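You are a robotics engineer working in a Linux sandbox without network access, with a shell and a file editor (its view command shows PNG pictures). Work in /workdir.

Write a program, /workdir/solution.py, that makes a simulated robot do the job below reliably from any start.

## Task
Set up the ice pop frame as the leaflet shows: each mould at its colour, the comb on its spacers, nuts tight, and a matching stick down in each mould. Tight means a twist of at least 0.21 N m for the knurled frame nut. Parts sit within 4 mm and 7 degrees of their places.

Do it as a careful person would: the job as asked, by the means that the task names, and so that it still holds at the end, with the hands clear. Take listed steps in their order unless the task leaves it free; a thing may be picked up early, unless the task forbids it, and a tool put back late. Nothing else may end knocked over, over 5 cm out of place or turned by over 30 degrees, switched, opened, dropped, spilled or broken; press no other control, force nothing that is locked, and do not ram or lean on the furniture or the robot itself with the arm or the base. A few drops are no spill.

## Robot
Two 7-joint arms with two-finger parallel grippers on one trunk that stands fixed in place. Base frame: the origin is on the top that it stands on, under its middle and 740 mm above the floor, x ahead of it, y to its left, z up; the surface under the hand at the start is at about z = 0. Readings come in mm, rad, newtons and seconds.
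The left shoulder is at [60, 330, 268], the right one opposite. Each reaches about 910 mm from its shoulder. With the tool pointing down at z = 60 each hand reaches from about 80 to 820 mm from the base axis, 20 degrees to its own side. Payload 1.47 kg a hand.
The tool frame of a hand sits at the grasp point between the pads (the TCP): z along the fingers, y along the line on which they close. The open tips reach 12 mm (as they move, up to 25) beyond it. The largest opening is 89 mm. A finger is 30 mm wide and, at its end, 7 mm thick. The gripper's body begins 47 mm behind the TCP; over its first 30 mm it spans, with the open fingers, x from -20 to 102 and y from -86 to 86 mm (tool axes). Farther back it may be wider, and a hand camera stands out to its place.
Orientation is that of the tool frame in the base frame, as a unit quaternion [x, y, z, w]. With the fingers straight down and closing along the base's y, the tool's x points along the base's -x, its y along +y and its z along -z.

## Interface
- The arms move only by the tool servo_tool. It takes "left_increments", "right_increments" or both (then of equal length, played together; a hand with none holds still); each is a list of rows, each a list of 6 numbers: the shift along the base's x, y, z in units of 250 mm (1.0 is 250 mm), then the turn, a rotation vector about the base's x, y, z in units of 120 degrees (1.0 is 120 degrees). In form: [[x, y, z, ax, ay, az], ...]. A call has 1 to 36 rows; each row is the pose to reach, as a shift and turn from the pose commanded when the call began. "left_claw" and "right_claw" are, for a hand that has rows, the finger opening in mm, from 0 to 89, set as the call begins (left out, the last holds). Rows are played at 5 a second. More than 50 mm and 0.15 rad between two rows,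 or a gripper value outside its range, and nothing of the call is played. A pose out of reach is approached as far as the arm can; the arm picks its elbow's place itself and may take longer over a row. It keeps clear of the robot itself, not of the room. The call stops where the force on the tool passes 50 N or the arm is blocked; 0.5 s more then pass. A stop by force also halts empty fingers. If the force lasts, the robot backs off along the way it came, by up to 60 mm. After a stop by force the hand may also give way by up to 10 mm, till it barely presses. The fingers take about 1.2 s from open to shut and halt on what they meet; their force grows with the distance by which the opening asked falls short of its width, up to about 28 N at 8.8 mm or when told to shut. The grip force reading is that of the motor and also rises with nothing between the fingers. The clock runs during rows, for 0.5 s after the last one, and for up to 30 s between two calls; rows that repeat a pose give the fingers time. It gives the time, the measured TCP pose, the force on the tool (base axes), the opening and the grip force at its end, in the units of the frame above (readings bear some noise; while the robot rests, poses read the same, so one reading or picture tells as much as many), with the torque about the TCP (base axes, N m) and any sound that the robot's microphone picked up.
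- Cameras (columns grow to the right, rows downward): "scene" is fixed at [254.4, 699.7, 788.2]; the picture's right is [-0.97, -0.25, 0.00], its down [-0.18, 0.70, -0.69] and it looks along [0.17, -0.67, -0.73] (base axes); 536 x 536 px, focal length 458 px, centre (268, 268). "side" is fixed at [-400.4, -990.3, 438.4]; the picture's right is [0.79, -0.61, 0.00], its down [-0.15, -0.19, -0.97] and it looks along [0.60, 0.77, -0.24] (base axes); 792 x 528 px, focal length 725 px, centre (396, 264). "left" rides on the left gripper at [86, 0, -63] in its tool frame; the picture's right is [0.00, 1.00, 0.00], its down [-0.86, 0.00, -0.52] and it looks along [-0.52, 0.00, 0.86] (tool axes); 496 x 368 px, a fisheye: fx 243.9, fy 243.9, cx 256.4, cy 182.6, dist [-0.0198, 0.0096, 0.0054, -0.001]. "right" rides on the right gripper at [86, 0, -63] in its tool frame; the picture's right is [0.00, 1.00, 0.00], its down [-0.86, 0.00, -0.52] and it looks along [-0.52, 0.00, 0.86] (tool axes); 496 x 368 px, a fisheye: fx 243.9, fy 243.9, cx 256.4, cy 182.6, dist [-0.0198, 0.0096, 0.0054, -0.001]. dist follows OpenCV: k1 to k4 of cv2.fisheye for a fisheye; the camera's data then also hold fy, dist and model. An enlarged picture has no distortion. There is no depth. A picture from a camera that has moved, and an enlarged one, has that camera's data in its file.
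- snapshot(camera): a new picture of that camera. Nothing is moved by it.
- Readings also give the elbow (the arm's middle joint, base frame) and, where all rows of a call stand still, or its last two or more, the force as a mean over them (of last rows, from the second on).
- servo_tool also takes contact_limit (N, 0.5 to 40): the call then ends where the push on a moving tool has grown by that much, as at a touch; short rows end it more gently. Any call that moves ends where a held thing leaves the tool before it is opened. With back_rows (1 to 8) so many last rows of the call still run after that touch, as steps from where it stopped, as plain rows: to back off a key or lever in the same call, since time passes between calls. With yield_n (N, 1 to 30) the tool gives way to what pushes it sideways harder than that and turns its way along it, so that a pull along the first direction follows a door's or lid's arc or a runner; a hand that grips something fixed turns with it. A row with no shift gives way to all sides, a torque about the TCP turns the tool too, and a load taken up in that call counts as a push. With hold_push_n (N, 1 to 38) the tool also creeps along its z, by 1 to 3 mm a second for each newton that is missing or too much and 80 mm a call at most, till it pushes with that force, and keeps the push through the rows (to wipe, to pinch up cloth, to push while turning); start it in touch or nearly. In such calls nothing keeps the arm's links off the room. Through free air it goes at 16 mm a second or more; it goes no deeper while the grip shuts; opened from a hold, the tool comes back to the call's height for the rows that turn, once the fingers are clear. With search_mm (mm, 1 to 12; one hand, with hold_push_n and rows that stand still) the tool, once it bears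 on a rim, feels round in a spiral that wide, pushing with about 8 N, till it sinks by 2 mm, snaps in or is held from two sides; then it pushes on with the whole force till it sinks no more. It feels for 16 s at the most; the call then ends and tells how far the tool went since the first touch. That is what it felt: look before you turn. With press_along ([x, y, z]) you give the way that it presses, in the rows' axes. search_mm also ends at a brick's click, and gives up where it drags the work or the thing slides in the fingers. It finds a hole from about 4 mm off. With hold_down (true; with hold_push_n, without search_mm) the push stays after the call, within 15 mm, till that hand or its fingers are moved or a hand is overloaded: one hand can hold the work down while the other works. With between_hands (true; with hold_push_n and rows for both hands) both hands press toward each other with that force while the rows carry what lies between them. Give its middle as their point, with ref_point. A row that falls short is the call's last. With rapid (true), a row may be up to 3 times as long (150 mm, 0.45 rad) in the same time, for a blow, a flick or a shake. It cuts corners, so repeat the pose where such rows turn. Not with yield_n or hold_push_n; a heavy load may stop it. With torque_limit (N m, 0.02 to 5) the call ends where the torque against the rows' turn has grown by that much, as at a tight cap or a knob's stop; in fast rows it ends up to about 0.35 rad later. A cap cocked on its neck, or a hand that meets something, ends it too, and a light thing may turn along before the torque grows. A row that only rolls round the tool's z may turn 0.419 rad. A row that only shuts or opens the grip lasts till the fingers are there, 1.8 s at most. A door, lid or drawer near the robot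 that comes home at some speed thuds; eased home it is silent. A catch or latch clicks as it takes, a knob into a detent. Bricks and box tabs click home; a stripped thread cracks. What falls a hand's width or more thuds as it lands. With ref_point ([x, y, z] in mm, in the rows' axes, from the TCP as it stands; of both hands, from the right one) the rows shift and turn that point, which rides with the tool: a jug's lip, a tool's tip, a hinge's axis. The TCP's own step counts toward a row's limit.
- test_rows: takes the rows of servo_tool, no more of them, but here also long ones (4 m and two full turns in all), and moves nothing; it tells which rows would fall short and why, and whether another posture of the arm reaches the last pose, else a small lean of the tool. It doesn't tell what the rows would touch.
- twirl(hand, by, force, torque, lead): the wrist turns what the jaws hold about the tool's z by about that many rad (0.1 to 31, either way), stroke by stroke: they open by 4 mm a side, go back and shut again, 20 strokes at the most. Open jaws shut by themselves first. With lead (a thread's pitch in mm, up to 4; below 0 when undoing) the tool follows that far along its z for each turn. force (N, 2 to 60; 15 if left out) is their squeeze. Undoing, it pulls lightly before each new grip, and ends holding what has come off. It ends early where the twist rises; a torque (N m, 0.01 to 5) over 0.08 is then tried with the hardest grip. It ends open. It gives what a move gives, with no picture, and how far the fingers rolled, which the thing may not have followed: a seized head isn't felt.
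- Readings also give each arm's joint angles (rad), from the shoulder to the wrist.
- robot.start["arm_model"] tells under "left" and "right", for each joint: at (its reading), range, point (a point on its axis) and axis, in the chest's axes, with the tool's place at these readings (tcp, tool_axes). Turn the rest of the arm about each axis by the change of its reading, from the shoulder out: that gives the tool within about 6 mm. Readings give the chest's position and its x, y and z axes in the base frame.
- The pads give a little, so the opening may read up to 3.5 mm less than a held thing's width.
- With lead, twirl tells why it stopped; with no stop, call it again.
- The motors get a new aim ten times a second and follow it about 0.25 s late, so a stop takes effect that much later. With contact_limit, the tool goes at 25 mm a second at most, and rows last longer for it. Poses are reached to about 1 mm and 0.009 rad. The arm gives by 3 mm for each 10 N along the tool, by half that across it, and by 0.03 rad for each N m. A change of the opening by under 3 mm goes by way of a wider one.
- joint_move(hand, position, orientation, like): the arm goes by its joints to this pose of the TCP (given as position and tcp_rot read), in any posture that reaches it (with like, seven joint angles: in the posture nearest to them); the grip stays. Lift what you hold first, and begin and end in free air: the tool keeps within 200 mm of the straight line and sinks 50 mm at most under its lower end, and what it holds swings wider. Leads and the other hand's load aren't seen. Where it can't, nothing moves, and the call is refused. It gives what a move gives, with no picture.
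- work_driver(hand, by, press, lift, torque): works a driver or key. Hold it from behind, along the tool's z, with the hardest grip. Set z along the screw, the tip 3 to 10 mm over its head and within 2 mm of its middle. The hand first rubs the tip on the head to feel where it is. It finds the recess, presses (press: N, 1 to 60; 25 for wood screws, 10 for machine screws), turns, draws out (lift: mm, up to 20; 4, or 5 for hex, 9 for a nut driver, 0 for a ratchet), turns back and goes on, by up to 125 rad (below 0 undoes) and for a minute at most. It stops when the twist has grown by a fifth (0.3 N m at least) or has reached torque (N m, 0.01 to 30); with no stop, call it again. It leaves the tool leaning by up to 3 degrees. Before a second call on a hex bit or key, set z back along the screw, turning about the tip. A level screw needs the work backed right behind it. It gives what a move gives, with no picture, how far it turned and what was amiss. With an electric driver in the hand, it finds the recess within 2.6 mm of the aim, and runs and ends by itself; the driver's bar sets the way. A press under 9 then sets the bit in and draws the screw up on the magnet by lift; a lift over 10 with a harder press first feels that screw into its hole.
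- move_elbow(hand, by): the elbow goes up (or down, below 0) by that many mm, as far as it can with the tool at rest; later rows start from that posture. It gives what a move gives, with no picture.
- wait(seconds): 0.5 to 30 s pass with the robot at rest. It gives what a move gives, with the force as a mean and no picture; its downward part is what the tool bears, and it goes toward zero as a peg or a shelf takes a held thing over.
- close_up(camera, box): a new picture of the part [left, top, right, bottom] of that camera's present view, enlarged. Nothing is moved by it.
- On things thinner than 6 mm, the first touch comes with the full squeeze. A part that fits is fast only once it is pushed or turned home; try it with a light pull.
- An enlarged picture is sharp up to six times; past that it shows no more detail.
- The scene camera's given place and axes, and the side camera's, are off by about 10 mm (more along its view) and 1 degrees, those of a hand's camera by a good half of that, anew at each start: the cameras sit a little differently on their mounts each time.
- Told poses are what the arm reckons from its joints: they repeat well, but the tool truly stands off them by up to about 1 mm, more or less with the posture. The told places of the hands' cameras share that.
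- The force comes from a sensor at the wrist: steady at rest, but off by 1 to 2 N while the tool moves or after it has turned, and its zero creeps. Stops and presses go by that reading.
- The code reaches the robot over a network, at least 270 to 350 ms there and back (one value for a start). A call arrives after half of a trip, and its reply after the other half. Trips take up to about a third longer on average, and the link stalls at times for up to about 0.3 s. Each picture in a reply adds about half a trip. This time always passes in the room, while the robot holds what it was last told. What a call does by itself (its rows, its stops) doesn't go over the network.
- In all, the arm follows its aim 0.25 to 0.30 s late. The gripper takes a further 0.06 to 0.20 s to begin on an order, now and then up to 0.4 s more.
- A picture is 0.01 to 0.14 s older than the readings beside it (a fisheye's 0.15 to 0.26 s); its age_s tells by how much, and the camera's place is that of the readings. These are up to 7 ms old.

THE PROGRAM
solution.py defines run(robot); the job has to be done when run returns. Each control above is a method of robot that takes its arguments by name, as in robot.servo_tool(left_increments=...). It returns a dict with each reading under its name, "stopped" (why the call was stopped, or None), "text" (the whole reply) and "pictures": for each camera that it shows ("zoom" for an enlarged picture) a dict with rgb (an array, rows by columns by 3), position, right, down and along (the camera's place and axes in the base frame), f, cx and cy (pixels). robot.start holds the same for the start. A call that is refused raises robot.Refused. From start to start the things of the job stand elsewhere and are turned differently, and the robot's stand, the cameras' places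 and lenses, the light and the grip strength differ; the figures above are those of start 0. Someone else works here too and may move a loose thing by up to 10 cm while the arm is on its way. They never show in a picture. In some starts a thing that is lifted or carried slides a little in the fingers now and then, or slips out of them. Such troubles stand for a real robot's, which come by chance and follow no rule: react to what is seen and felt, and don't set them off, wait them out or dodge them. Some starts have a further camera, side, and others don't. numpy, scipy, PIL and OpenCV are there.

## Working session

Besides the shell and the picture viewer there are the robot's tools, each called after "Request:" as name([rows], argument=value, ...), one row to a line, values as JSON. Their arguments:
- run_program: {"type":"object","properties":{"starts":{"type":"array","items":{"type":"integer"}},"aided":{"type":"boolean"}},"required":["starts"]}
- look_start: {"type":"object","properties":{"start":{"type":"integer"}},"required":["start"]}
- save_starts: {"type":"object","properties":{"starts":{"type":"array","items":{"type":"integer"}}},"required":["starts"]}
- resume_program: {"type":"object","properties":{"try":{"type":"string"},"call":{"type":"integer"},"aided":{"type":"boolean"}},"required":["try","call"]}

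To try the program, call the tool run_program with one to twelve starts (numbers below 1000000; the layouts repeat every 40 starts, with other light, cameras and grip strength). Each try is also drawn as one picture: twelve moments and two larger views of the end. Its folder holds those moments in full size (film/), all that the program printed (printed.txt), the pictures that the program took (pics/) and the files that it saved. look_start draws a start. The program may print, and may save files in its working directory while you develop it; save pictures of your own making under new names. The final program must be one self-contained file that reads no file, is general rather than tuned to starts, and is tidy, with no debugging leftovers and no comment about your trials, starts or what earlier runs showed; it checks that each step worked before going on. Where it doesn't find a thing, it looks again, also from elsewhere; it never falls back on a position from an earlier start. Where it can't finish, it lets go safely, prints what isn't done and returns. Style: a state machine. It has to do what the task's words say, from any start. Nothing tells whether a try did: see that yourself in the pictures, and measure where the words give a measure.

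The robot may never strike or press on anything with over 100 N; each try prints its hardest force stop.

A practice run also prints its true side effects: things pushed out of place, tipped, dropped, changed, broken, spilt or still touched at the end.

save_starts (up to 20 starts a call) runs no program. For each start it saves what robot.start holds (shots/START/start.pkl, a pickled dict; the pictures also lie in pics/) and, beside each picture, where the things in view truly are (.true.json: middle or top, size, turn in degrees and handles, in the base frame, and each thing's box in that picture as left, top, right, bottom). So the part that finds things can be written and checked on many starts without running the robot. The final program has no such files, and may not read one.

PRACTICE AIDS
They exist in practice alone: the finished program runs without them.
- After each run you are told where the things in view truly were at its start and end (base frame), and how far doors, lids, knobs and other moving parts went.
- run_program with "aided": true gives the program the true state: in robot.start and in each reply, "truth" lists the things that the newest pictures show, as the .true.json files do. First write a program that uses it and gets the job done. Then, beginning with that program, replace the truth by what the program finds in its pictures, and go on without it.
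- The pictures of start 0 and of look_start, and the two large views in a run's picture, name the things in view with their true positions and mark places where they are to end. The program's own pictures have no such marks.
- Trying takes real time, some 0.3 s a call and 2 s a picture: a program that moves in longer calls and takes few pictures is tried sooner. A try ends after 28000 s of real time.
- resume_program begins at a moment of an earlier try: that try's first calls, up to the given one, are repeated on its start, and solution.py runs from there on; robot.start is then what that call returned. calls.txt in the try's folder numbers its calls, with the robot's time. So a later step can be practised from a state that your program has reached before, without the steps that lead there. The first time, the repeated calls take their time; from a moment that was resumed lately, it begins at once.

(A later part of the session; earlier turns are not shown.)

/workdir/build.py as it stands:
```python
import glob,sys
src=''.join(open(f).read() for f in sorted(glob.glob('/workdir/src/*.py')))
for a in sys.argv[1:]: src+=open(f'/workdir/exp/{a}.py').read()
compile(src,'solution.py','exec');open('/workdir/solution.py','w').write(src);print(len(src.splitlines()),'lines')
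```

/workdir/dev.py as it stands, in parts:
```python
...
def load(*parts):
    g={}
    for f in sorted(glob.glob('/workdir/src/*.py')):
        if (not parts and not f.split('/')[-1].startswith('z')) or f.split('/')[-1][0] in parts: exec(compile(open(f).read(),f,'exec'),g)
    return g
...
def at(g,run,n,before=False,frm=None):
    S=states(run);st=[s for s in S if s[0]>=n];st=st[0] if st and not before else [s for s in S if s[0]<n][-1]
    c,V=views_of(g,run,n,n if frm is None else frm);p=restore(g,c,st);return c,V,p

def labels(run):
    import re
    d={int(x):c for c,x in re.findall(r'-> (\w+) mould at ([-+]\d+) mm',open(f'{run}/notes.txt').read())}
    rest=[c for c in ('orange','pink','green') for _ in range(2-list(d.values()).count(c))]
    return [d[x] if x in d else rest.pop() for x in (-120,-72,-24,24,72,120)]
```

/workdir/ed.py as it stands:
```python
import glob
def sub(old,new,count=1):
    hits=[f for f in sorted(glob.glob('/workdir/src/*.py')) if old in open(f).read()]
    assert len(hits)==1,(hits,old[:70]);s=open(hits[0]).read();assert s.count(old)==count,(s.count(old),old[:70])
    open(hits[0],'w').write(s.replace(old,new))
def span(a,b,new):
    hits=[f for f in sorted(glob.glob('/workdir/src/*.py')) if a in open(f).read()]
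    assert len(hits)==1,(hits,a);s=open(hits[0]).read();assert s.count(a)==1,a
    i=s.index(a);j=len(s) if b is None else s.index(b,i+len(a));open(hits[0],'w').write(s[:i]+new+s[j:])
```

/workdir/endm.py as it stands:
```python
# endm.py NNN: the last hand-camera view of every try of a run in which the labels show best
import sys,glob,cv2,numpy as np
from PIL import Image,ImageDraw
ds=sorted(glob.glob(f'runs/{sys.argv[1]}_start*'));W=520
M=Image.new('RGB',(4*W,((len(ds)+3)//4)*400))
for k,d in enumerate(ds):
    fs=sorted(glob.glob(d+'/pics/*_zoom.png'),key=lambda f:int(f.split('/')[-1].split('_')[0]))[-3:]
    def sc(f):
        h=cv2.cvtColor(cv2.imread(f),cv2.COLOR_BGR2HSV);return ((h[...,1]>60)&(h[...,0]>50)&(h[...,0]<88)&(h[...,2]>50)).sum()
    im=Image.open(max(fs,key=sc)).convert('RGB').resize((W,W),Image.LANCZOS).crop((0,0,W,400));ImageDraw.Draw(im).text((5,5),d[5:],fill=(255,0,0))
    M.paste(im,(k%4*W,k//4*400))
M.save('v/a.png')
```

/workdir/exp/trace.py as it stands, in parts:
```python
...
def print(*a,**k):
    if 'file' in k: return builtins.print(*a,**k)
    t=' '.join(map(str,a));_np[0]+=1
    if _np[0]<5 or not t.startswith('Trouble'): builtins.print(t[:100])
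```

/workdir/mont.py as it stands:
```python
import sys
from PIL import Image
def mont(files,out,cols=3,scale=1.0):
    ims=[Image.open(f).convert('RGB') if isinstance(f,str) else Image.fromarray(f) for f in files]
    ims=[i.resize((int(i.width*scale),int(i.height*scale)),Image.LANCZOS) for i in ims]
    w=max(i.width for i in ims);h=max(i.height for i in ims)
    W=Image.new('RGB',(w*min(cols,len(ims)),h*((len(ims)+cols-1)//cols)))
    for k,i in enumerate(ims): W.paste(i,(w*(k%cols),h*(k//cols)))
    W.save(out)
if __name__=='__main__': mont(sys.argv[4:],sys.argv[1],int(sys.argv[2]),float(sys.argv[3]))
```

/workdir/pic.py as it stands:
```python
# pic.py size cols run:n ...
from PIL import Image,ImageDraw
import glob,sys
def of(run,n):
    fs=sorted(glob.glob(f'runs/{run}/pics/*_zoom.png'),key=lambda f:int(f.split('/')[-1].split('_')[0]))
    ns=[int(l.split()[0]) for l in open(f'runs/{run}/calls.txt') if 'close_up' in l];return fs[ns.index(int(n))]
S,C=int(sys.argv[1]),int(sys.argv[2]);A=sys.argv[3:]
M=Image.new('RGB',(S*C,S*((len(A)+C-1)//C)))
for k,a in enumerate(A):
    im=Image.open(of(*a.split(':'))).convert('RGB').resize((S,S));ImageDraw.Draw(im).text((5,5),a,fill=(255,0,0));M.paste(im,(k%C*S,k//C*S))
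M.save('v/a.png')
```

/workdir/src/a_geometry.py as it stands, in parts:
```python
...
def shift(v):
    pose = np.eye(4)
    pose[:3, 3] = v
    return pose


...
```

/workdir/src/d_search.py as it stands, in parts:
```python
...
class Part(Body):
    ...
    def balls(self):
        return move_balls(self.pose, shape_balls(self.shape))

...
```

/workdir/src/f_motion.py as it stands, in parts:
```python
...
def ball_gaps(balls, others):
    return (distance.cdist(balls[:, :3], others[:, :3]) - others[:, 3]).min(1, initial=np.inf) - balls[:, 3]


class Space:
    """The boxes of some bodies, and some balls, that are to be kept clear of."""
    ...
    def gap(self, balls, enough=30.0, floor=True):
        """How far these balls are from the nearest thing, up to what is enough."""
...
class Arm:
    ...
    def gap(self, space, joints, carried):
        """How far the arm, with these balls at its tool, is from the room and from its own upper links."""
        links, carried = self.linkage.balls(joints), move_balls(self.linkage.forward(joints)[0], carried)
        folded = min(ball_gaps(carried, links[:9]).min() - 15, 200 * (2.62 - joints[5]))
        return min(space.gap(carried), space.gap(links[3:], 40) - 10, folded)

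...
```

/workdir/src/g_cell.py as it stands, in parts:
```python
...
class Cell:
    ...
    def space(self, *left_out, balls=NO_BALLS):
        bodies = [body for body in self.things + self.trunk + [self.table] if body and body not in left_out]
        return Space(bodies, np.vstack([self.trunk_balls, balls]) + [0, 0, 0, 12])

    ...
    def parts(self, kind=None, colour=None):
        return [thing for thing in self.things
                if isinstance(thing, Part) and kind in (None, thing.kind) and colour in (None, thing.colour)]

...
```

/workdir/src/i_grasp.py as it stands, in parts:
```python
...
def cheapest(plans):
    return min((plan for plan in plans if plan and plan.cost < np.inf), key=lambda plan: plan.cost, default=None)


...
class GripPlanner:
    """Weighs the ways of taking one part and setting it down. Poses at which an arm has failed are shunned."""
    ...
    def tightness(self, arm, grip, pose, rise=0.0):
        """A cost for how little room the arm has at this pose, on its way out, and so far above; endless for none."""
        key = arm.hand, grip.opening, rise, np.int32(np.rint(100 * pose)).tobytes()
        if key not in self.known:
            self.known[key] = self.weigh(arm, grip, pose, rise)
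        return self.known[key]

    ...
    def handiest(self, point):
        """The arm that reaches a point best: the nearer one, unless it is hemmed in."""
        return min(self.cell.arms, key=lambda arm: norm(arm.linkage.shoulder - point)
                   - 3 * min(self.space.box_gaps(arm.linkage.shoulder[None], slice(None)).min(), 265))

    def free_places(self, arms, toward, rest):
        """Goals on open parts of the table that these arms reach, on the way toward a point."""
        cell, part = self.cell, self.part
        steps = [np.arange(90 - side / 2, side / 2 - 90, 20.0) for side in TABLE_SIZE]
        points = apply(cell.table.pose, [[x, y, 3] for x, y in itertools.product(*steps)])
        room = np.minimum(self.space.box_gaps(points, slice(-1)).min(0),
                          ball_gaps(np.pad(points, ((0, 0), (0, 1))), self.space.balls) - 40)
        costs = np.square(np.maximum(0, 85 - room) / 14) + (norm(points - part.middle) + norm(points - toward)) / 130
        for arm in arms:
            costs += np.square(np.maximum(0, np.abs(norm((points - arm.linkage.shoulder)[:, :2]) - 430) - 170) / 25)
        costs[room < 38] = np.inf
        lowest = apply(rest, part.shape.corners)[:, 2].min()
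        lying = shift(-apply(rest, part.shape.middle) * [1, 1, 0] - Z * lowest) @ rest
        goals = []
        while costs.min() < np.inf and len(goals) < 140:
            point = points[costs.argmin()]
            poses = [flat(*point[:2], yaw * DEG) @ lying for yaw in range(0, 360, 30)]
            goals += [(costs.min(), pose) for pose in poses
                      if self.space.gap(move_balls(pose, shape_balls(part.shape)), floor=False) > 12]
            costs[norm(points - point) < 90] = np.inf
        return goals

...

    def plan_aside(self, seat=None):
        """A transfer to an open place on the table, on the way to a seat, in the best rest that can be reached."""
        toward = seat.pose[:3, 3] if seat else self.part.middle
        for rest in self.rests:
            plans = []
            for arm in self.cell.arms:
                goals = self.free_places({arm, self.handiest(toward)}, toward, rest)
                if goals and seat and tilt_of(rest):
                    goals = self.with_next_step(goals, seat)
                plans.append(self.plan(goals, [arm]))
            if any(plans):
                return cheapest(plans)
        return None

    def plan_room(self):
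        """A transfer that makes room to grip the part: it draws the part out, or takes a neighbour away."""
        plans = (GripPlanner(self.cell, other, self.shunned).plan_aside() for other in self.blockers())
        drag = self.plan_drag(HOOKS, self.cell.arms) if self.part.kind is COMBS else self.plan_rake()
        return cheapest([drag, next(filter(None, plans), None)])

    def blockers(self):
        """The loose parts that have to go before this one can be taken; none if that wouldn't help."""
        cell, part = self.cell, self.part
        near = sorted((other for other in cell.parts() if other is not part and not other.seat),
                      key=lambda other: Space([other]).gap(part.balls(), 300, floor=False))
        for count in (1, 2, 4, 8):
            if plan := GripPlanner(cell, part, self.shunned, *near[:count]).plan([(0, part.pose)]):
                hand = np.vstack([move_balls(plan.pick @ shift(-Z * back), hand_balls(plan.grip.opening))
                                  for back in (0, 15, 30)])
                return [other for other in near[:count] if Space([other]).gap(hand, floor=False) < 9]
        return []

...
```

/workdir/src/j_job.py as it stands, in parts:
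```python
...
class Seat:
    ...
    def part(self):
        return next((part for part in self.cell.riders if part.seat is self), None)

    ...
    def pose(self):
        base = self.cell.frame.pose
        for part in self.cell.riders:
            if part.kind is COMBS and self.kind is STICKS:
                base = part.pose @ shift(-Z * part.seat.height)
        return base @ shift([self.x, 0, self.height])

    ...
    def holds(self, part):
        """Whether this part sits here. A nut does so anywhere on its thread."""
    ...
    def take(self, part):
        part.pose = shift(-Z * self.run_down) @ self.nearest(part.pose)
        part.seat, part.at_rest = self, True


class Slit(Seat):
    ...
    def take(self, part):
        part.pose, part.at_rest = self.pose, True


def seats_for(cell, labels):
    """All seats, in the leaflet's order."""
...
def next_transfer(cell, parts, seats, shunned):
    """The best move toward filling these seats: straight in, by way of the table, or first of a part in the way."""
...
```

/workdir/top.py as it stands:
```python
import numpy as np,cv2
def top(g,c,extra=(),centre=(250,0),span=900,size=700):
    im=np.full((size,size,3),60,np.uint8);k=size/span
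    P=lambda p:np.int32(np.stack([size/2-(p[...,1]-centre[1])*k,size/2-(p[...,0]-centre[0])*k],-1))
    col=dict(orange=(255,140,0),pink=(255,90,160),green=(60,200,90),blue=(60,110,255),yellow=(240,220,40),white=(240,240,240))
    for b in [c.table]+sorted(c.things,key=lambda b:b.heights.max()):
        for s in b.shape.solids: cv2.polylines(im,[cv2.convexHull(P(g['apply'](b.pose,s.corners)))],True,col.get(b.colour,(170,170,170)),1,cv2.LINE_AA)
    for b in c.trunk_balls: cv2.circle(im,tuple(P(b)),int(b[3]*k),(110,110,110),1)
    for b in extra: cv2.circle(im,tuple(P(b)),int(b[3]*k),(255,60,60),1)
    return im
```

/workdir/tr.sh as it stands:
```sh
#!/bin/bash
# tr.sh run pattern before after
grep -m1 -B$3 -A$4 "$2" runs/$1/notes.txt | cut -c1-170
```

```bash
cd /workdir && cat dev.py; cat d45.py; cat d76.py; ./tr.sh 058_start599 "== yellow nut (133" 2 70 | cut -c1-200
```

```text
import numpy as np,cv2,pickle,glob
from mont import mont
def load(*parts):
    g={}
    for f in sorted(glob.glob('/workdir/src/*.py')):
        if (not parts and not f.split('/')[-1].startswith('z')) or f.split('/')[-1][0] in parts: exec(compile(open(f).read(),f,'exec'),g)
    return g
def overlay(g,view,bodies,others=(),up=2,crop=None,reach=3):
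    im=cv2.resize(np.uint8(np.clip(view.rgb,0,255)),None,fx=up,fy=up,interpolation=cv2.INTER_CUBIC);allp=[]
    for b in bodies:
        t=g['Trace'](view,b,others,reach)
        if not len(t.index): continue
        o,c=t.edges();allp.append(t.pixels)
        for p,oo,cc in zip(t.pixels,o,c):
            cv2.circle(im,tuple(np.int32(((p+.5)*up-.5)*16)),14,(0,255,0) if cc>0 and abs(oo)<1.2 else (255,0,0),-1,cv2.LINE_AA,4)
    if crop and allp:
        P=np.vstack(allp)*up;c=(P.min(0)+P.max(0))/2;r=np.ptp(P,axis=0).max()/2*1.2+8
        im=cv2.warpAffine(im,np.array([[1,0,r-c[0]],[0,1,r-c[1]]])*crop/(2*r),(crop,crop))
    return im
def show(T): 
    from scipy.spatial.transform import Rotation
    return '(%.1f %.1f %.1f | %.2f %.2f %.2f)'%(*T[:3,3],*Rotation.from_matrix(T[:3,:3]).as_euler('xyz',degrees=True))
def pinhole(P,f=230):
    K=np.array([[P['f'],0,P['cx']-.5],[0,P['f'],P['cy']-.5],[0,0,1]]);N=np.array([[f,0,247.5],[0,f,199.5],[0,0,1.]])
    return dict(P,rgb=cv2.fisheye.undistortImage(P['rgb'],K,np.array(P['dist'],float),Knew=N,new_size=(496,400)),f=f,cx=248,cy=200)
def readlog(run):
    from PIL import Image
    out=[];f=open(f'{run}/log.pkl','rb')
    while True:
        try: n,name,k,r=pickle.load(f)
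        except Exception: break
        out.append((n,name,k,r))
    return out
_zoom={}
def withrgb(run,n,r):
    from PIL import Image
    if run not in _zoom: _zoom[run]=dict(zip([e[0] for e in readlog(run) if e[1]=='close_up' and not isinstance(e[3],str)][::-1],sorted(int(f.split('/')[-1].split('_')[0]) for f in glob.glob(f'{run}/pics/*_zoom.png'))[::-1]))
    n=_zoom[run].get(n,n)
    return dict(r,pictures={c:dict(p,rgb=np.array(Image.open(f'{run}/pics/{n:03d}_{c}.png').convert('RGB'))) for c,p in r.get('pictures',{}).items()})
def views_of(g,run,upto=10**9,frm=0):
    L=readlog(run)
    class Stub:
        class Refused(Exception): pass
        start=withrgb(run,0,L[0][3]) if glob.glob(f'{run}/pics/000_left.png') else dict(L[0][3],pictures={c:dict(p,rgb=np.zeros((368,496,3),'u1')) for c,p in L[0][3]['pictures'].items()})
        def close_up(s,**k): return s.next
    r=Stub();c=g['Cell'](r);V=[]
    for n,name,k,rep in L[1:]:
        if n>upto: break
        if isinstance(rep,str): continue
        if name=='close_up':
            if n<frm: continue
            r.next=withrgb(run,n,rep);a=c.arms[k['camera']=='right'];v=a.picture();v.n=n;v.arm=a;v.tool=a.pose;v.opening=a.opening;V.append(v)
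        else: c.readings.update(rep)
    return c,V
def truth_error(g,s,p):
    from lay import things
    name={'mould':'pop mould','stick':'pop stick','comb':'comb','spacer':'spacer','nut':'nut'}[p.kind.name]
    T=[t for t in things(s%40) if name in t['name'] and (p.colour in t['name'] or p.colour in('white','blue'))]
    if not T: return '%s %s t%.0f'%(p.kind.name,p.middle.round(),g['tilt_of'](p.pose)*57.3),0
    t=min(T,key=lambda t:np.linalg.norm(t['centre']-p.middle));d=p.middle-t['centre'];dy=(g['heading'](p.pose[:3,0])*57.3-t['yaw']+90)%180-90 if not p.kind.is_round and t['tilt']<30 else 0;dt=g['tilt_of'](p.pose)*57.3-t['tilt']
    return '%s %s d%s y%.0f t%.0f/%.0f'%(p,np.int32(t['centre']),d.round(1),dy,dt+t['tilt'],t['tilt']),max(np.linalg.norm(d),abs(dy)/(6 if p.kind.name=='stick' else 2),abs(dt)/2)
def states(run):
    out=[];f=open(f'{run}/states.pkl','rb')
    while True:
        try: out.append(pickle.load(f))
        except Exception: return out
def restore(g,c,st):
    K={k.shape:k for k,_,_ in g['PARTS']};c.things=[]
    for name,col,pose,rest,seat in st[2]:
        sh=g[name]
        if sh in K: b=g['Part'](K[sh],col,pose);b.at_rest=rest;b.seat=seat or None
        else: b=g['Body'](sh,pose,col)
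        if name=='TABLE': c.table=b
        else: c.things.append(b)
        if name=='FRAME': c.frame=b
    for a,m in zip(c.arms,st[3]): a.mount.pose=m
    return None if st[4] is None else c.things[st[4]]
def at(g,run,n,before=False,frm=None):
    S=states(run);st=[s for s in S if s[0]>=n];st=st[0] if st and not before else [s for s in S if s[0]<n][-1]
    c,V=views_of(g,run,n,n if frm is None else frm);p=restore(g,c,st);return c,V,p

def labels(run):
    import re
    d={int(x):c for c,x in re.findall(r'-> (\w+) mould at ([-+]\d+) mm',open(f'{run}/notes.txt').read())}
    rest=[c for c in ('orange','pink','green') for _ in range(2-list(d.values()).count(c))]
    return [d[x] if x in d else rest.pop() for x in (-120,-72,-24,24,72,120)]
# state at call n of a run: try to plan for the first open seat
from dev import *
import sys,time
g=load();globals().update(g)
from top import top
run,n=sys.argv[1],int(sys.argv[2])
c,V,p=at(g,run,n)
c.seats=seats_for(c,labels(sys.argv[3] if len(sys.argv)>3 else run))
for q in c.parts(): q.seat=None
for s in c.seats:
    for q in c.parts():
        if not s.part and not q.seat and s.holds(q): s.run_down=7.5*(s.kind is NUTS);s.take(q);s.tight=True
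seat=next(s for s in c.seats if not s.done);p=next(q for q in c.parts(seat.kind,seat.colour) if not q.seat)
print(seat,p,p.bulk.round(),p.at_rest, apply(inverse(c.frame.pose),[p.bulk,p.pose[:3,3]]).round())
P=GripPlanner(c,p,[])
print('goals',[(round(k),np.int32((gl-p.pose)[:2,3]).tolist()) for k,gl in P.drag_goals][:12])
t=time.time();r=P.plan_rake();print(r and (r.cost,r.part,r.arm.hand),time.time()-t)
cv2.imwrite('v/a.png',top(g,c,(),p.bulk,600,600)[...,::-1])
t=time.time();r=next_transfer(c,[p],[s for s in c.seats if not s.done and s.kind is p.kind and s.colour==p.colour],[])
print(r.cost,r.part,r.arm.hand,r.seat,r.grip.width,r.grip.pitch,show(r.pick),show(r.goal),time.time()-t)
# offline plan of the whole job on every layout from its surveyed state
from dev import *
import time,sys,os,re
g=load();globals().update(g)
runs={}
for d in sorted(os.listdir('runs')):
    m=re.match(r'(\d+)_start(\d+)$',d)
    if m and int(m[1]) in (39,40,43,44,46,47,48): runs[int(m[2])%40]='runs/'+d
def put(arm,pose):
    sp=arm.cell.space(arm.load);end=arm.linkage.posture(pose)
    ok=end is not None and (arm.route(end,sp) or arm.detour(end,sp))
    if end is not None: arm.cell.readings.update({arm.hand+'_position':pose[:3,3],arm.hand+'_tcp_rot':Rotation.from_matrix(pose[:3,:3]).as_quat(),arm.hand+'_joint angles':end})
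    return '' if ok else ' NOWAY'
for lay in eval(sys.argv[1]):
    run=runs[lay];n=[s[0] for s in states(run) if s[1]=='survey'][-1]
    c,V,p=at(g,run,n);seats=c.seats=seats_for(c,labels(run));out=[]
    for k in range(40):
        todo=[s for s in seats if not s.done]
        if not todo: break
        todo=[s for s in todo if (s.kind,s.colour)==(todo[0].kind,todo[0].colour)]
        parts=[p for p in c.parts(todo[0].kind,todo[0].colour) if not p.seat or p.seat in todo]
        try: tr=next_transfer(c,parts,todo,[])
        except Exception as e: out.append('FAIL %s'%e);break
        if tr.errand: e=tr.errand;out.append('RAKE %s %.0f'%(e.part.kind.name,tr.cost));e.part.pose=e.goal;continue
        p,arm=tr.part,tr.arm;c.readings[arm.hand+'_gripper_width']=tr.grip.opening
        w=put(arm,tr.grip.backed_off(tr.pick))
        if p.seat: p.seat.tight=True
        p.pose=shift(-Z*tr.early)@tr.goal;p.at_rest=p.set_aside=True
        w+=put(arm,tr.grip.backed_off(tr.goal@tr.grip.in_part))
        if not tr.seat or tr.cost>25 or w: out.append('%s%s %.0f%s'%(p.kind.name,'' if tr.seat else '(drag)' if isinstance(tr.grip,Hook) else '(aside)',tr.cost,w))
        if tr.seat: tr.seat.take(p)
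    print(lay,'; '.join(out),flush=True)
177   314     frame True [0.2 0.0 -0.1|-0.0 -0.0 -0.0] 0.87 232
177   314     refit white spacer [-0.4 -0.4 0.0|0.0 0.0 0.0] 0.97
177   314 == yellow nut (133.5 -565.9 0.0|0.0 -0.0 -112.5) right w28/42 p0 r0 cost 2.0 -> (143.0 -578.5 0.0|0.0 0.0 -120.0) cpu 25.7
185   352     refit yellow nut [0.7 0.6 0.0|0.0 0.0 -0.0] 0.77
187   358   grip 27.9 [0.2 0.3 0.2]
193   361     load [-0.2 -0.2 -0.2|-0.1 -0.1 0.0] 0.96 291
194   365   lower [-0.1 -0.1 0.3|-0.1 0.2 -0.0] [-0.9  1.3  4. ] [ 0.07 -0.06  0.01]
197   368     refit yellow nut [-0.2 -0.4 0.0|0.0 0.0 0.0] 0.80
197   368 == white spacer (117.1 -411.4 0.0|0.0 -0.0 -107.6) right w20/34 p-40 r0 cost 33.3 -> white spacer at +170 mm cpu 3.6
202   377     refit white spacer [-0.3 1.8 0.0|0.0 -0.0 0.0] 0.84
202   377 == orange stick (270.1 -587.8 4.0|0.0 -0.0 86.1) right w12/26 p0 r0 cost 24.9 -> orange stick at +0 mm cpu 24.2
207   409     refit orange stick [0.7 0.3 -0.0|0.0 -0.0 -0.0] 0.87
209   415   grip 12.1 [-0.2  0.2 -0.3]
222   440     load [-0.6 0.5 -0.2|0.0 -0.8 0.0] 0.89 479
222   440     frame True [-2.2 1.7 -0.2|0.0 0.0 1.2] 0.57 103
223   446   lower [0.5 -0.8 0.5|-0.2 -0.0 0.2] [1.9 2.1 2.1] [ 0.1  -0.05  0.  ]
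226   449     frame True [0.0 0.0 0.0|-0.0 0.0 0.0] 0.00 0
226   449     refit orange stick [-0.1 -0.8 -0.0|0.0 -0.0 -0.0] 0.90
235   466 == white spacer (94.7 -431.4 0.0|0.0 -0.0 -101.9) right w20/34 p-30 r0 cost 13.0 -> white spacer at +170 mm cpu 0.9
240   472     refit white spacer [0.0 1.2 0.0|0.0 0.0 0.0] 0.96
242   477   grip 18.3 [ 0.2 -0.2  0.5]
249   483     load [0.1 0.5 0.2|-0.1 -0.3 0.1] 0.94 212
249   483     frame True [2.9 -1.3 0.6|0.0 0.0 -1.2] 0.93 405
250   488   lower [0.5 -0.5 -0.1|-0.1 -0.0 0.3] [0.2 0.  1.2] [0.06 0.   0.02]
253   491     frame True [-0.1 0.4 -0.7|0.0 0.0 0.2] 0.93 381
253   491     refit white spacer [0.3 0.3 0.0|0.0 -0.0 -0.0] 0.82
253   491 == blue comb (238.5 -250.1 0.0|-0.0 -0.0 -86.7) left w36/50 p0 r0 cost 2.7 -> blue comb at +0 mm cpu 0.1
261   509     refit blue comb [0.9 0.2 -0.0|-0.0 -0.0 0.1] 1.00
263   515   grip 36.0 [-0.4  0.1  0.2]
272   524     load [-0.0 0.2 -0.0|-0.2 -0.2 0.1] 0.89 740
272   524     frame True [0.6 -0.1 0.1|0.0 -0.0 -0.2] 0.99 181
273   530   lower [0.2 0.2 -0.6|-0.0 0.1 0.2] [ 0.   0.1 -1.8] [-0.02 -0.02  0.  ]
276   533     frame True [-0.0 0.0 -0.4|-0.0 -0.0 -0.0] 0.98 306
276   533     refit blue comb [-0.4 -0.1 -0.0|-0.0 0.0 0.2] 0.98
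276   533 == yellow nut (142.8 -578.9 0.0|-0.0 0.0 -120.0) right w28/42 p0 r0 cost 2.0 -> yellow nut at +170 mm cpu 0.7
283   543     refit yellow nut [0.2 -0.7 0.0|-0.0 -0.0 -0.0] 0.74
285   548   grip 27.6 [0.3 0.1 0.5]
292   555     load [0.0 0.0 -0.1|0.0 -0.3 0.0] 0.89 285
292   555     frame True [-0.8 -1.1 0.6|-0.0 0.0 0.2] 0.96 309
293   559 stopped servo_tool stopped in row 7 (right hand): the force on the tool changed by as much as was asked; the commanded pose now lies on the row's line, as far a
293   559   lower [-0.2 -0.1 -0.3|-0.1 0.0 -0.2] [-0.5 -0.2  0.5] [ 0.04 -0.04  0.  ]
296   562     frame True [0.1 0.1 -0.2|-0.0 0.0 -0.0] 1.00 192
296   562     refit yellow nut [-0.1 -0.2 0.0|-0.0 -0.0 -0.0] 0.94
296   562 == yellow nut (365.2 -398.6 121.5|-0.0 -0.0 -86.6) right w28/42 p0 r0 cost 2.2 -> yellow nut at +170 mm cpu 0.2
302   571     refit yellow nut [-0.3 0.8 0.0|0.0 0.0 0.0] 0.90
303   574   grip 41.5 [-0.1 -0.1 -0.2]
304   640   tighten [-0.4 0.6 4.0|0.0 0.0 -0.0] [-0.1 -0.9 -0.2] [ 0.16  0.01 -0.03]
307   644     frame True [-0.2 -0.0 -0.0|0.0 0.0 -0.2] 0.99 106
307   644     refit yellow nut [0.0 -0.1 0.0|-0.0 -0.0 -0.0] 0.77
307   644 == yellow nut (364.6 -398.5 117.4|-0.0 -0.0 -86.8) right w28/42 p0 r0 cost 0.9 -> yellow nut at +170 mm cpu 0.3
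313   655     refit yellow nut [-0.2 -0.3 0.0|0.0 -0.0 0.0] 0.74
314   658   grip 41.9 [ 0.  -0.5  0.2]
315   732 stopped twirl the twist at the wrist rose to the torque asked for
315   732   tighten [-0.2 -0.4 3.5|-0.0 -0.0 0.0] [-0.5  0.   0.2] [ 0.   -0.07  0.  ]
318   734     frame True [0.4 1.0 -0.4|0.0 0.0 -0.1] 0.95 256
318   734     refit yellow nut [0.1 -0.3 0.0|-0.0 0.0 -0.0] 0.78
318   734 == yellow nut (105.2 40.2 -0.0|-0.0 -0.0 -139.0) left w28/42 p0 r0 cost 3.8 -> yellow nut at -170 mm cpu 0.5
323   741     refit yellow nut [0.3 0.0 0.0|0.0 0.0 0.0] 0.80
325   746   grip 26.7 [0.  0.2 0. ]
332   752     load [0.1 -0.6 0.1|0.2 -0.1 -0.0] 0.92 270
332   752     frame True [-0.4 0.0 -0.1|-0.0 0.0 0.1] 0.95 405
333   756 stopped servo_tool stopped in row 7 (left hand): the force on the tool changed by as much as was asked; the commanded pose now lies on the row's line, as far al
333   756   lower [-0.0 0.0 0.8|-0.2 0.3 0.2] [ 0.4 -0.3  0.3] [0.03 0.   0.03]
336   759     frame True [0.4 0.4 -0.2|-0.0 0.0 0.1] 1.00 241
336   759     refit yellow nut [-0.0 -0.0 0.0|-0.0 0.0 -0.0] 0.79
336   759 == yellow nut (434.2 -64.0 120.8|-0.0 -0.0 -101.7) left w28/42 p0 r0 cost 0.1 -> yellow nut at -170 mm cpu 0.5
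339   762     refit yellow nut [-0.2 -0.4 0.0|-0.0 0.0 0.0] 0.76
340   765   grip 41.9 [0.  0.1 0.2]
341   831   tighten [-0.2 -0.4 3.9|-0.0 0.0 -0.0] [-0.9  3.   1.8] [-0.41 -0.17  0.  ]
344   834     frame True [-0.4 -0.4 0.2|-0.0 0.0 -0.0] 0.99 193
344   834     refit yellow nut [-0.1 0.0 0.0|-0.0 -0.0 0.0] 0.94
344   834 == yellow nut (433.8 -64.4 117.2|-0.0 -0.0 -101.7) right w28/42 p0 r0 cost 1.4 -> yellow nut at -170 mm cpu 0.4
350   844     refit yellow nut [-0.4 -2.0 0.0|-0.0 -0.0 -0.0] 0.72
```

```bash
cd /workdir && python3 pic.py 330 4 057_start599:184 057_start599:189 057_start599:201 057_start599:216 057_start599:231 057_start599:235 $(grep close_up runs/057_start599/calls.txt | tail -2 | awk '{print "057_start599:"$1}')
```

```text
(no output)
```

View /workdir/v/a.png

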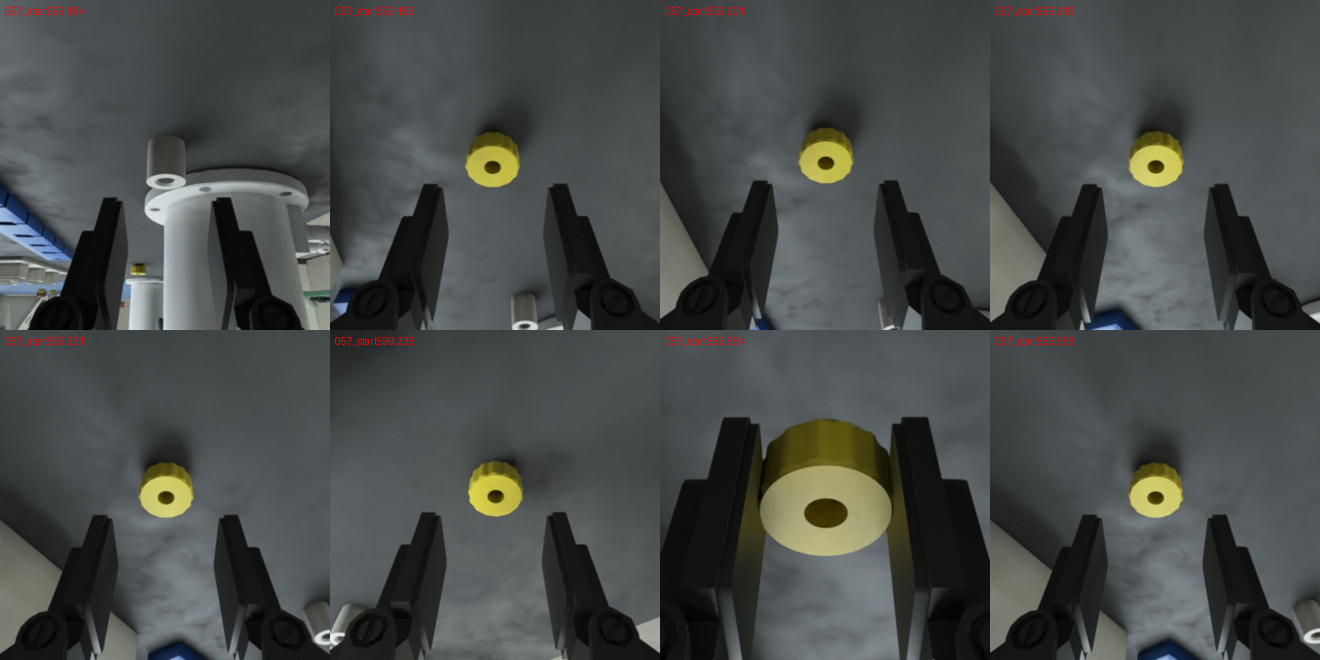

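```bash
cd /workdir && cp -r src bak/src17_before && cat > e7.py <<'EOF'
from ed import *
sub('''    def free_places(self, arms, toward, rest):
        """Goals on open parts of the table that these arms reach, on the way toward a point."""''','''    def free_places(self, arms, toward, rest, reserved=()):
        """Goals on open parts of the table that these arms reach, on the way toward a point, off any reserved balls."""''')
sub('''ball_gaps(np.pad(points, ((0, 0), (0, 1))), self.space.balls) - 40)''','''ball_gaps(np.pad(points, ((0, 0), (0, 1))), np.vstack([self.space.balls, *reserved])) - 40)''')
sub('''    def plan_aside(self, seat=None):''','''    def plan_aside(self, seat=None, reserved=()):''')
sub('''self.free_places({arm, self.handiest(toward)}, toward, rest)''','''self.free_places({arm, self.handiest(toward)}, toward, rest, reserved)''')
sub('''        plans = (GripPlanner(self.cell, other, self.shunned).plan_aside() for other in self.blockers())
''','')
sub('''        return cheapest([drag, next(filter(None, plans), None)])

    def blockers(self):
        """The loose parts that have to go before this one can be taken; none if that wouldn't help."""''','''        clearing = self.plan_clearing()
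        return drag if drag and clearing and clearing.part.set_aside else cheapest([drag, clearing])

    def plan_clearing(self):
        """A transfer that takes a loose neighbour well away from where the hand has to go; None if that is no help."""''')
sub('''                return [other for other in near[:count] if Space([other]).gap(hand, floor=False) < 9]
        return []''','''                plans = (GripPlanner(cell, other, self.shunned).plan_aside(reserved=hand * [1, 1, 0, 1])
                         for other in near[:count] if Space([other]).gap(hand, floor=False) < 9)
                return next(filter(None, plans), None)
        return None''')
EOF
python3 e7.py && diff -r src bak/src17_before; grep -n "set_aside\|blockers" src/*.py; nproc
cat > d82.py <<'EOF'
# layout 39: perturb the spacer and plan until it is seated
from dev import *
import sys,time
g=load();globals().update(g)
run='runs/058_start599';seed=int(sys.argv[1]);rng=np.random.default_rng(seed)
c,V,p=at(g,run,177)
c.seats=seats_for(c,labels(run))
for q in c.parts(): q.seat=None
for s in c.seats:
    for q in c.parts():
        if not s.part and not q.seat and s.holds(q): s.take(q)
seat=next(s for s in c.seats if not s.done);p=next(q for q in c.parts(seat.kind,seat.colour) if not q.seat)
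out=[]
for k in range(8):
    d=np.r_[rng.normal(0,1.2,2),0];p.pose=shift(d)@p.pose
    tr=next_transfer(c,[p],[seat],[])
    out.append('%s %.0f %s->%s%s'%(tr.part.kind.name,tr.cost,tr.part.pose[:2,3].round(1),tr.goal[:2,3].round(),' RAKE' if tr.errand else ''))
    if tr.errand: p.pose=tr.errand.goal;continue
    if tr.part is p and tr.seat:
        d=np.r_[rng.normal(0,1.2,2),0];p.pose=shift(d)@p.pose
        if GripPlanner(c,p,[]).tightness(tr.arm,tr.grip,tr.pick)<np.inf: out.append('OK');break
        continue
    tr.part.pose=tr.goal;tr.part.set_aside=True
print(seed,'; '.join(out))
EOF
time (for s in 1 2 3 4 5 6; do OMP_NUM_THREADS=1 timeout 200 python3 -W ignore d82.py $s & done; wait)
```

```text
diff -r src/i_grasp.py bak/src17_before/i_grasp.py
224,225c224,225
<     def free_places(self, arms, toward, rest, reserved=()):
<         """Goals on open parts of the table that these arms reach, on the way toward a point, off any reserved balls."""
---
>     def free_places(self, arms, toward, rest):
>         """Goals on open parts of the table that these arms reach, on the way toward a point."""
230c230
<                           ball_gaps(np.pad(points, ((0, 0), (0, 1))), np.vstack([self.space.balls, *reserved])) - 40)
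---
>                           ball_gaps(np.pad(points, ((0, 0), (0, 1))), self.space.balls) - 40)
287c287
<     def plan_aside(self, seat=None, reserved=()):
---
>     def plan_aside(self, seat=None):
293c293
<                 goals = self.free_places({arm, self.handiest(toward)}, toward, rest, reserved)
---
>                 goals = self.free_places({arm, self.handiest(toward)}, toward, rest)
302a303
>         plans = (GripPlanner(self.cell, other, self.shunned).plan_aside() for other in self.blockers())
304,305c305
<         clearing = self.plan_clearing()
<         return drag if drag and clearing and clearing.part.set_aside else cheapest([drag, clearing])
---
>         return cheapest([drag, next(filter(None, plans), None)])
307,308c307,308
<     def plan_clearing(self):
<         """A transfer that takes a loose neighbour well away from where the hand has to go; None if that is no help."""
---
>     def blockers(self):
>         """The loose parts that have to go before this one can be taken; none if that wouldn't help."""
316,319c316,317
<                 plans = (GripPlanner(cell, other, self.shunned).plan_aside(reserved=hand * [1, 1, 0, 1])
<                          for other in near[:count] if Space([other]).gap(hand, floor=False) < 9)
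<                 return next(filter(None, plans), None)
<         return None
---
>                 return [other for other in near[:count] if Space([other]).gap(hand, floor=False) < 9]
>         return []
src/d_search.py:116:        self.at_rest = self.is_sure = self.set_aside = False
src/i_grasp.py:305:        return drag if drag and clearing and clearing.part.set_aside else cheapest([drag, clearing])
src/j_job.py:104:                     if not (direct and planner.part.set_aside))
src/j_job.py:312:        part.at_rest, part.set_aside = True, plan.seat is None
2
3 spacer 18 [ 119.6 -414.4]->[ 364. -398.]; OK
2 spacer 27 [ 117.3 -412. ]->[ 364. -398.]; OK
5 spacer 28 [ 116.2 -413. ]->[ 364. -398.]; OK
1 nut 5 [ 133.5 -565.9]->[ 143. -758.]; spacer 25 [ 117.9 -411.9]->[ 364. -398.]; OK
4 nut 5 [ 133.5 -565.9]->[ 203. -758.]; spacer 28 [ 118.3 -410.8]->[ 364. -398.]; OK
6 nut 5 [ 133.5 -565.9]->[ 143. -758.]; stick 25 [ 270.1 -587.8]->[ 270. -588.] RAKE; spacer 14 [ 109.3 -430.7]->[ 364. -398.]; OK
real	1m27.438s
user	2m28.037s
sys	0m0.791s
```

```bash
cd /workdir && python3 build.py && awk 'length>120' solution.py; (OMP_NUM_THREADS=1 timeout 400 python3 -W ignore d76.py "range(0,20)" > v/p1.txt & OMP_NUM_THREADS=1 timeout 400 python3 -W ignore d76.py "range(20,40)" > v/p2.txt; wait); cat v/p1.txt v/p2.txt > v/plan_new2.txt; diff v/plan_new.txt v/plan_new2.txt; wc -l v/plan_new2.txt; grep -c "FAIL\|NOWAY" v/plan_new2.txt; python3 endm.py 057
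```

```text
2479 lines
40 v/plan_new2.txt
0
```

View /workdir/v/a.png

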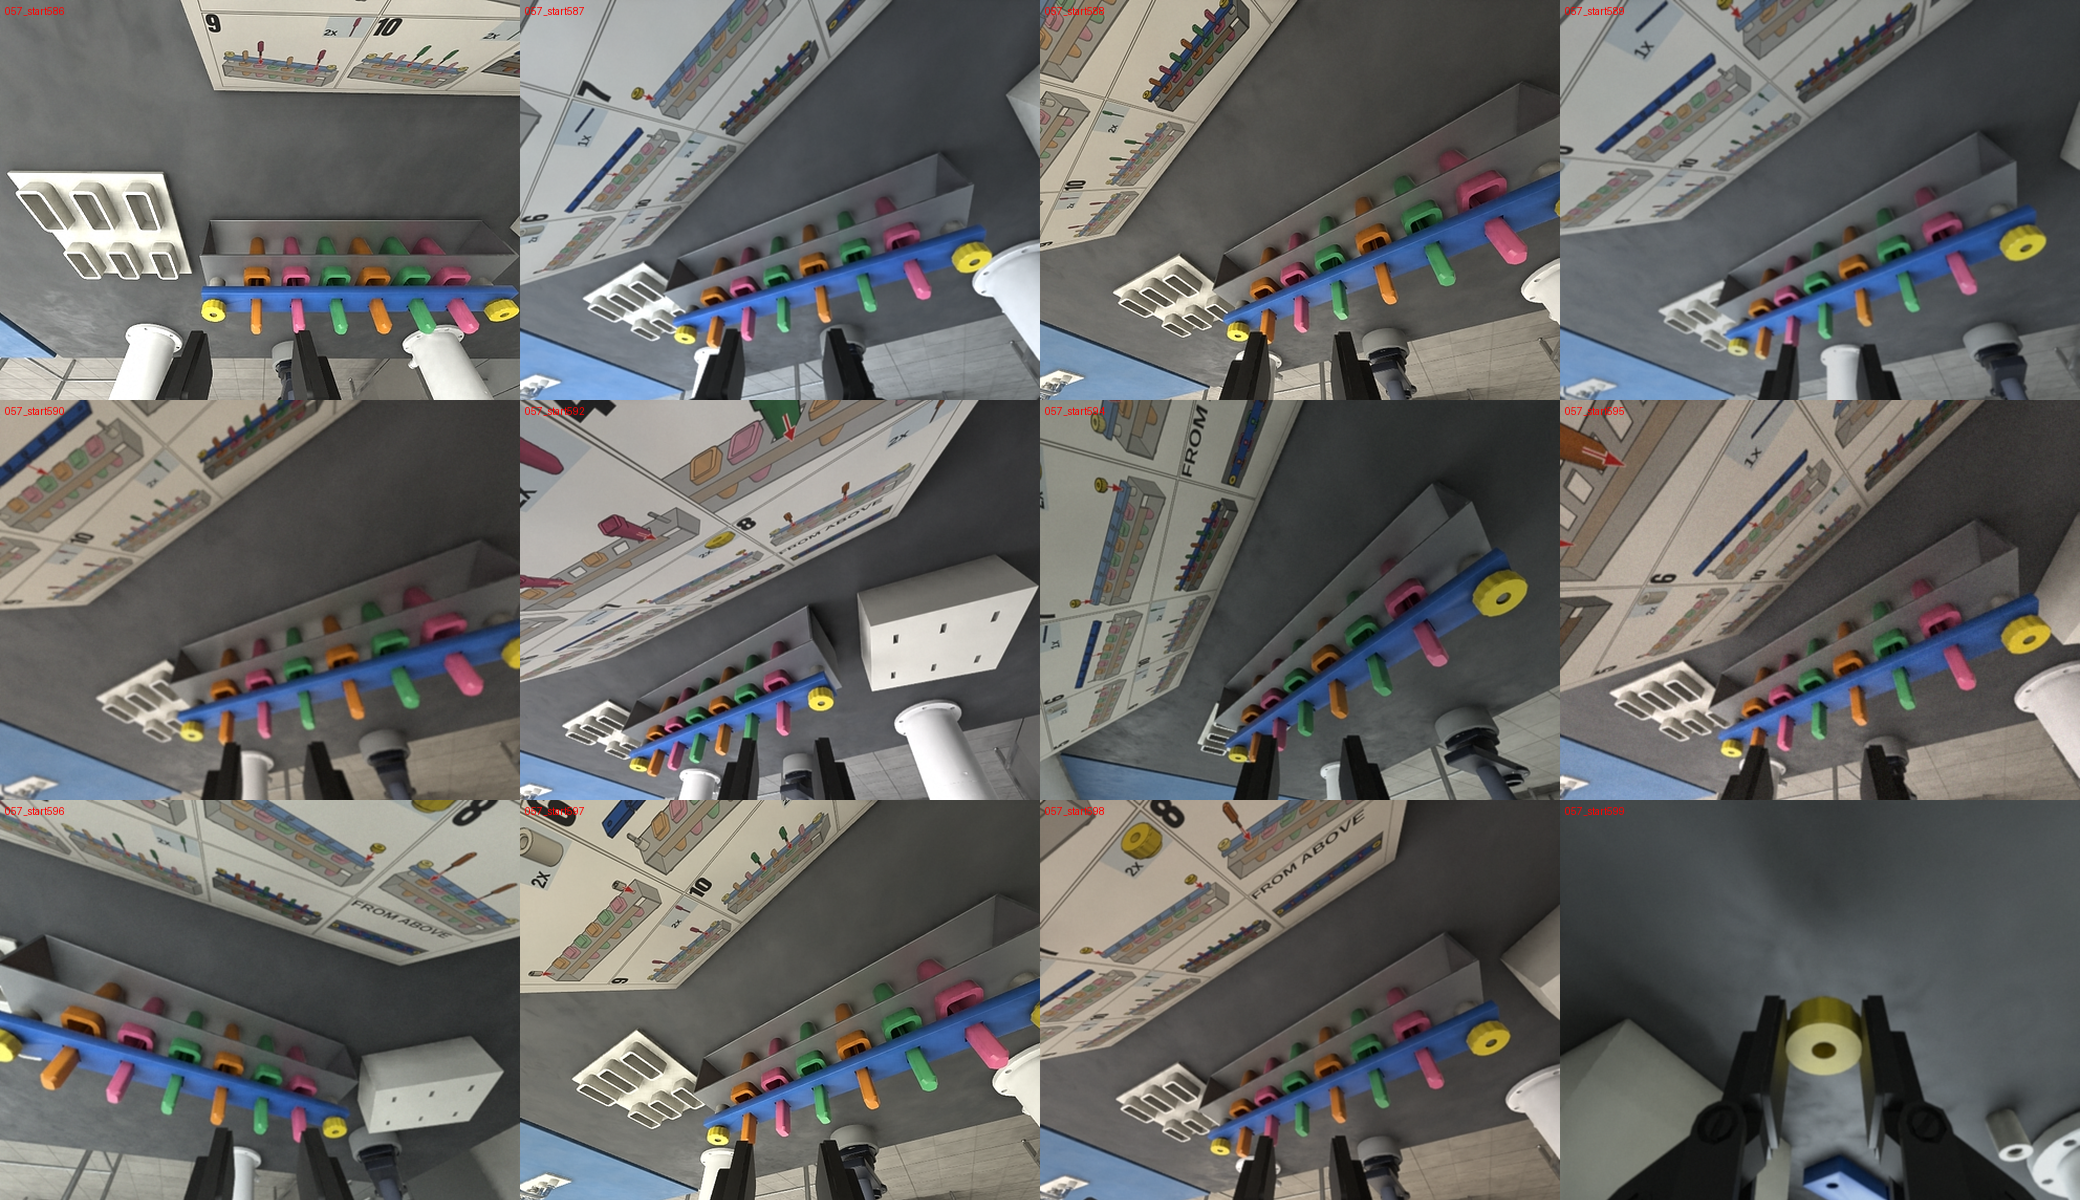

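```bash
cd /workdir && cp -r src bak/src17 && cp solution.py bak/final_059.py && md5sum solution.py && grep -n "open(\|pickle\|import " solution.py; python3 -m pyflakes solution.py 2>&1 | head
```

```text
cc7a46e6412a00a6d255adae86acc625  solution.py
6:import contextlib
7:import functools
8:import itertools
10:import cv2
11:import numpy as np
12:from scipy import fft, ndimage
13:from scipy.spatial import ConvexHull, distance
14:from scipy.spatial.transform import Rotation
1283:        def is_open(a, b):
1296:                if not is_open(chain[-1], target):
1303:                    skip = next((k for k in range(len(rest) - 1, 0, -1) if is_open(knots[-1], rest[k])), 0)
python3.13: No module named pyflakes
```

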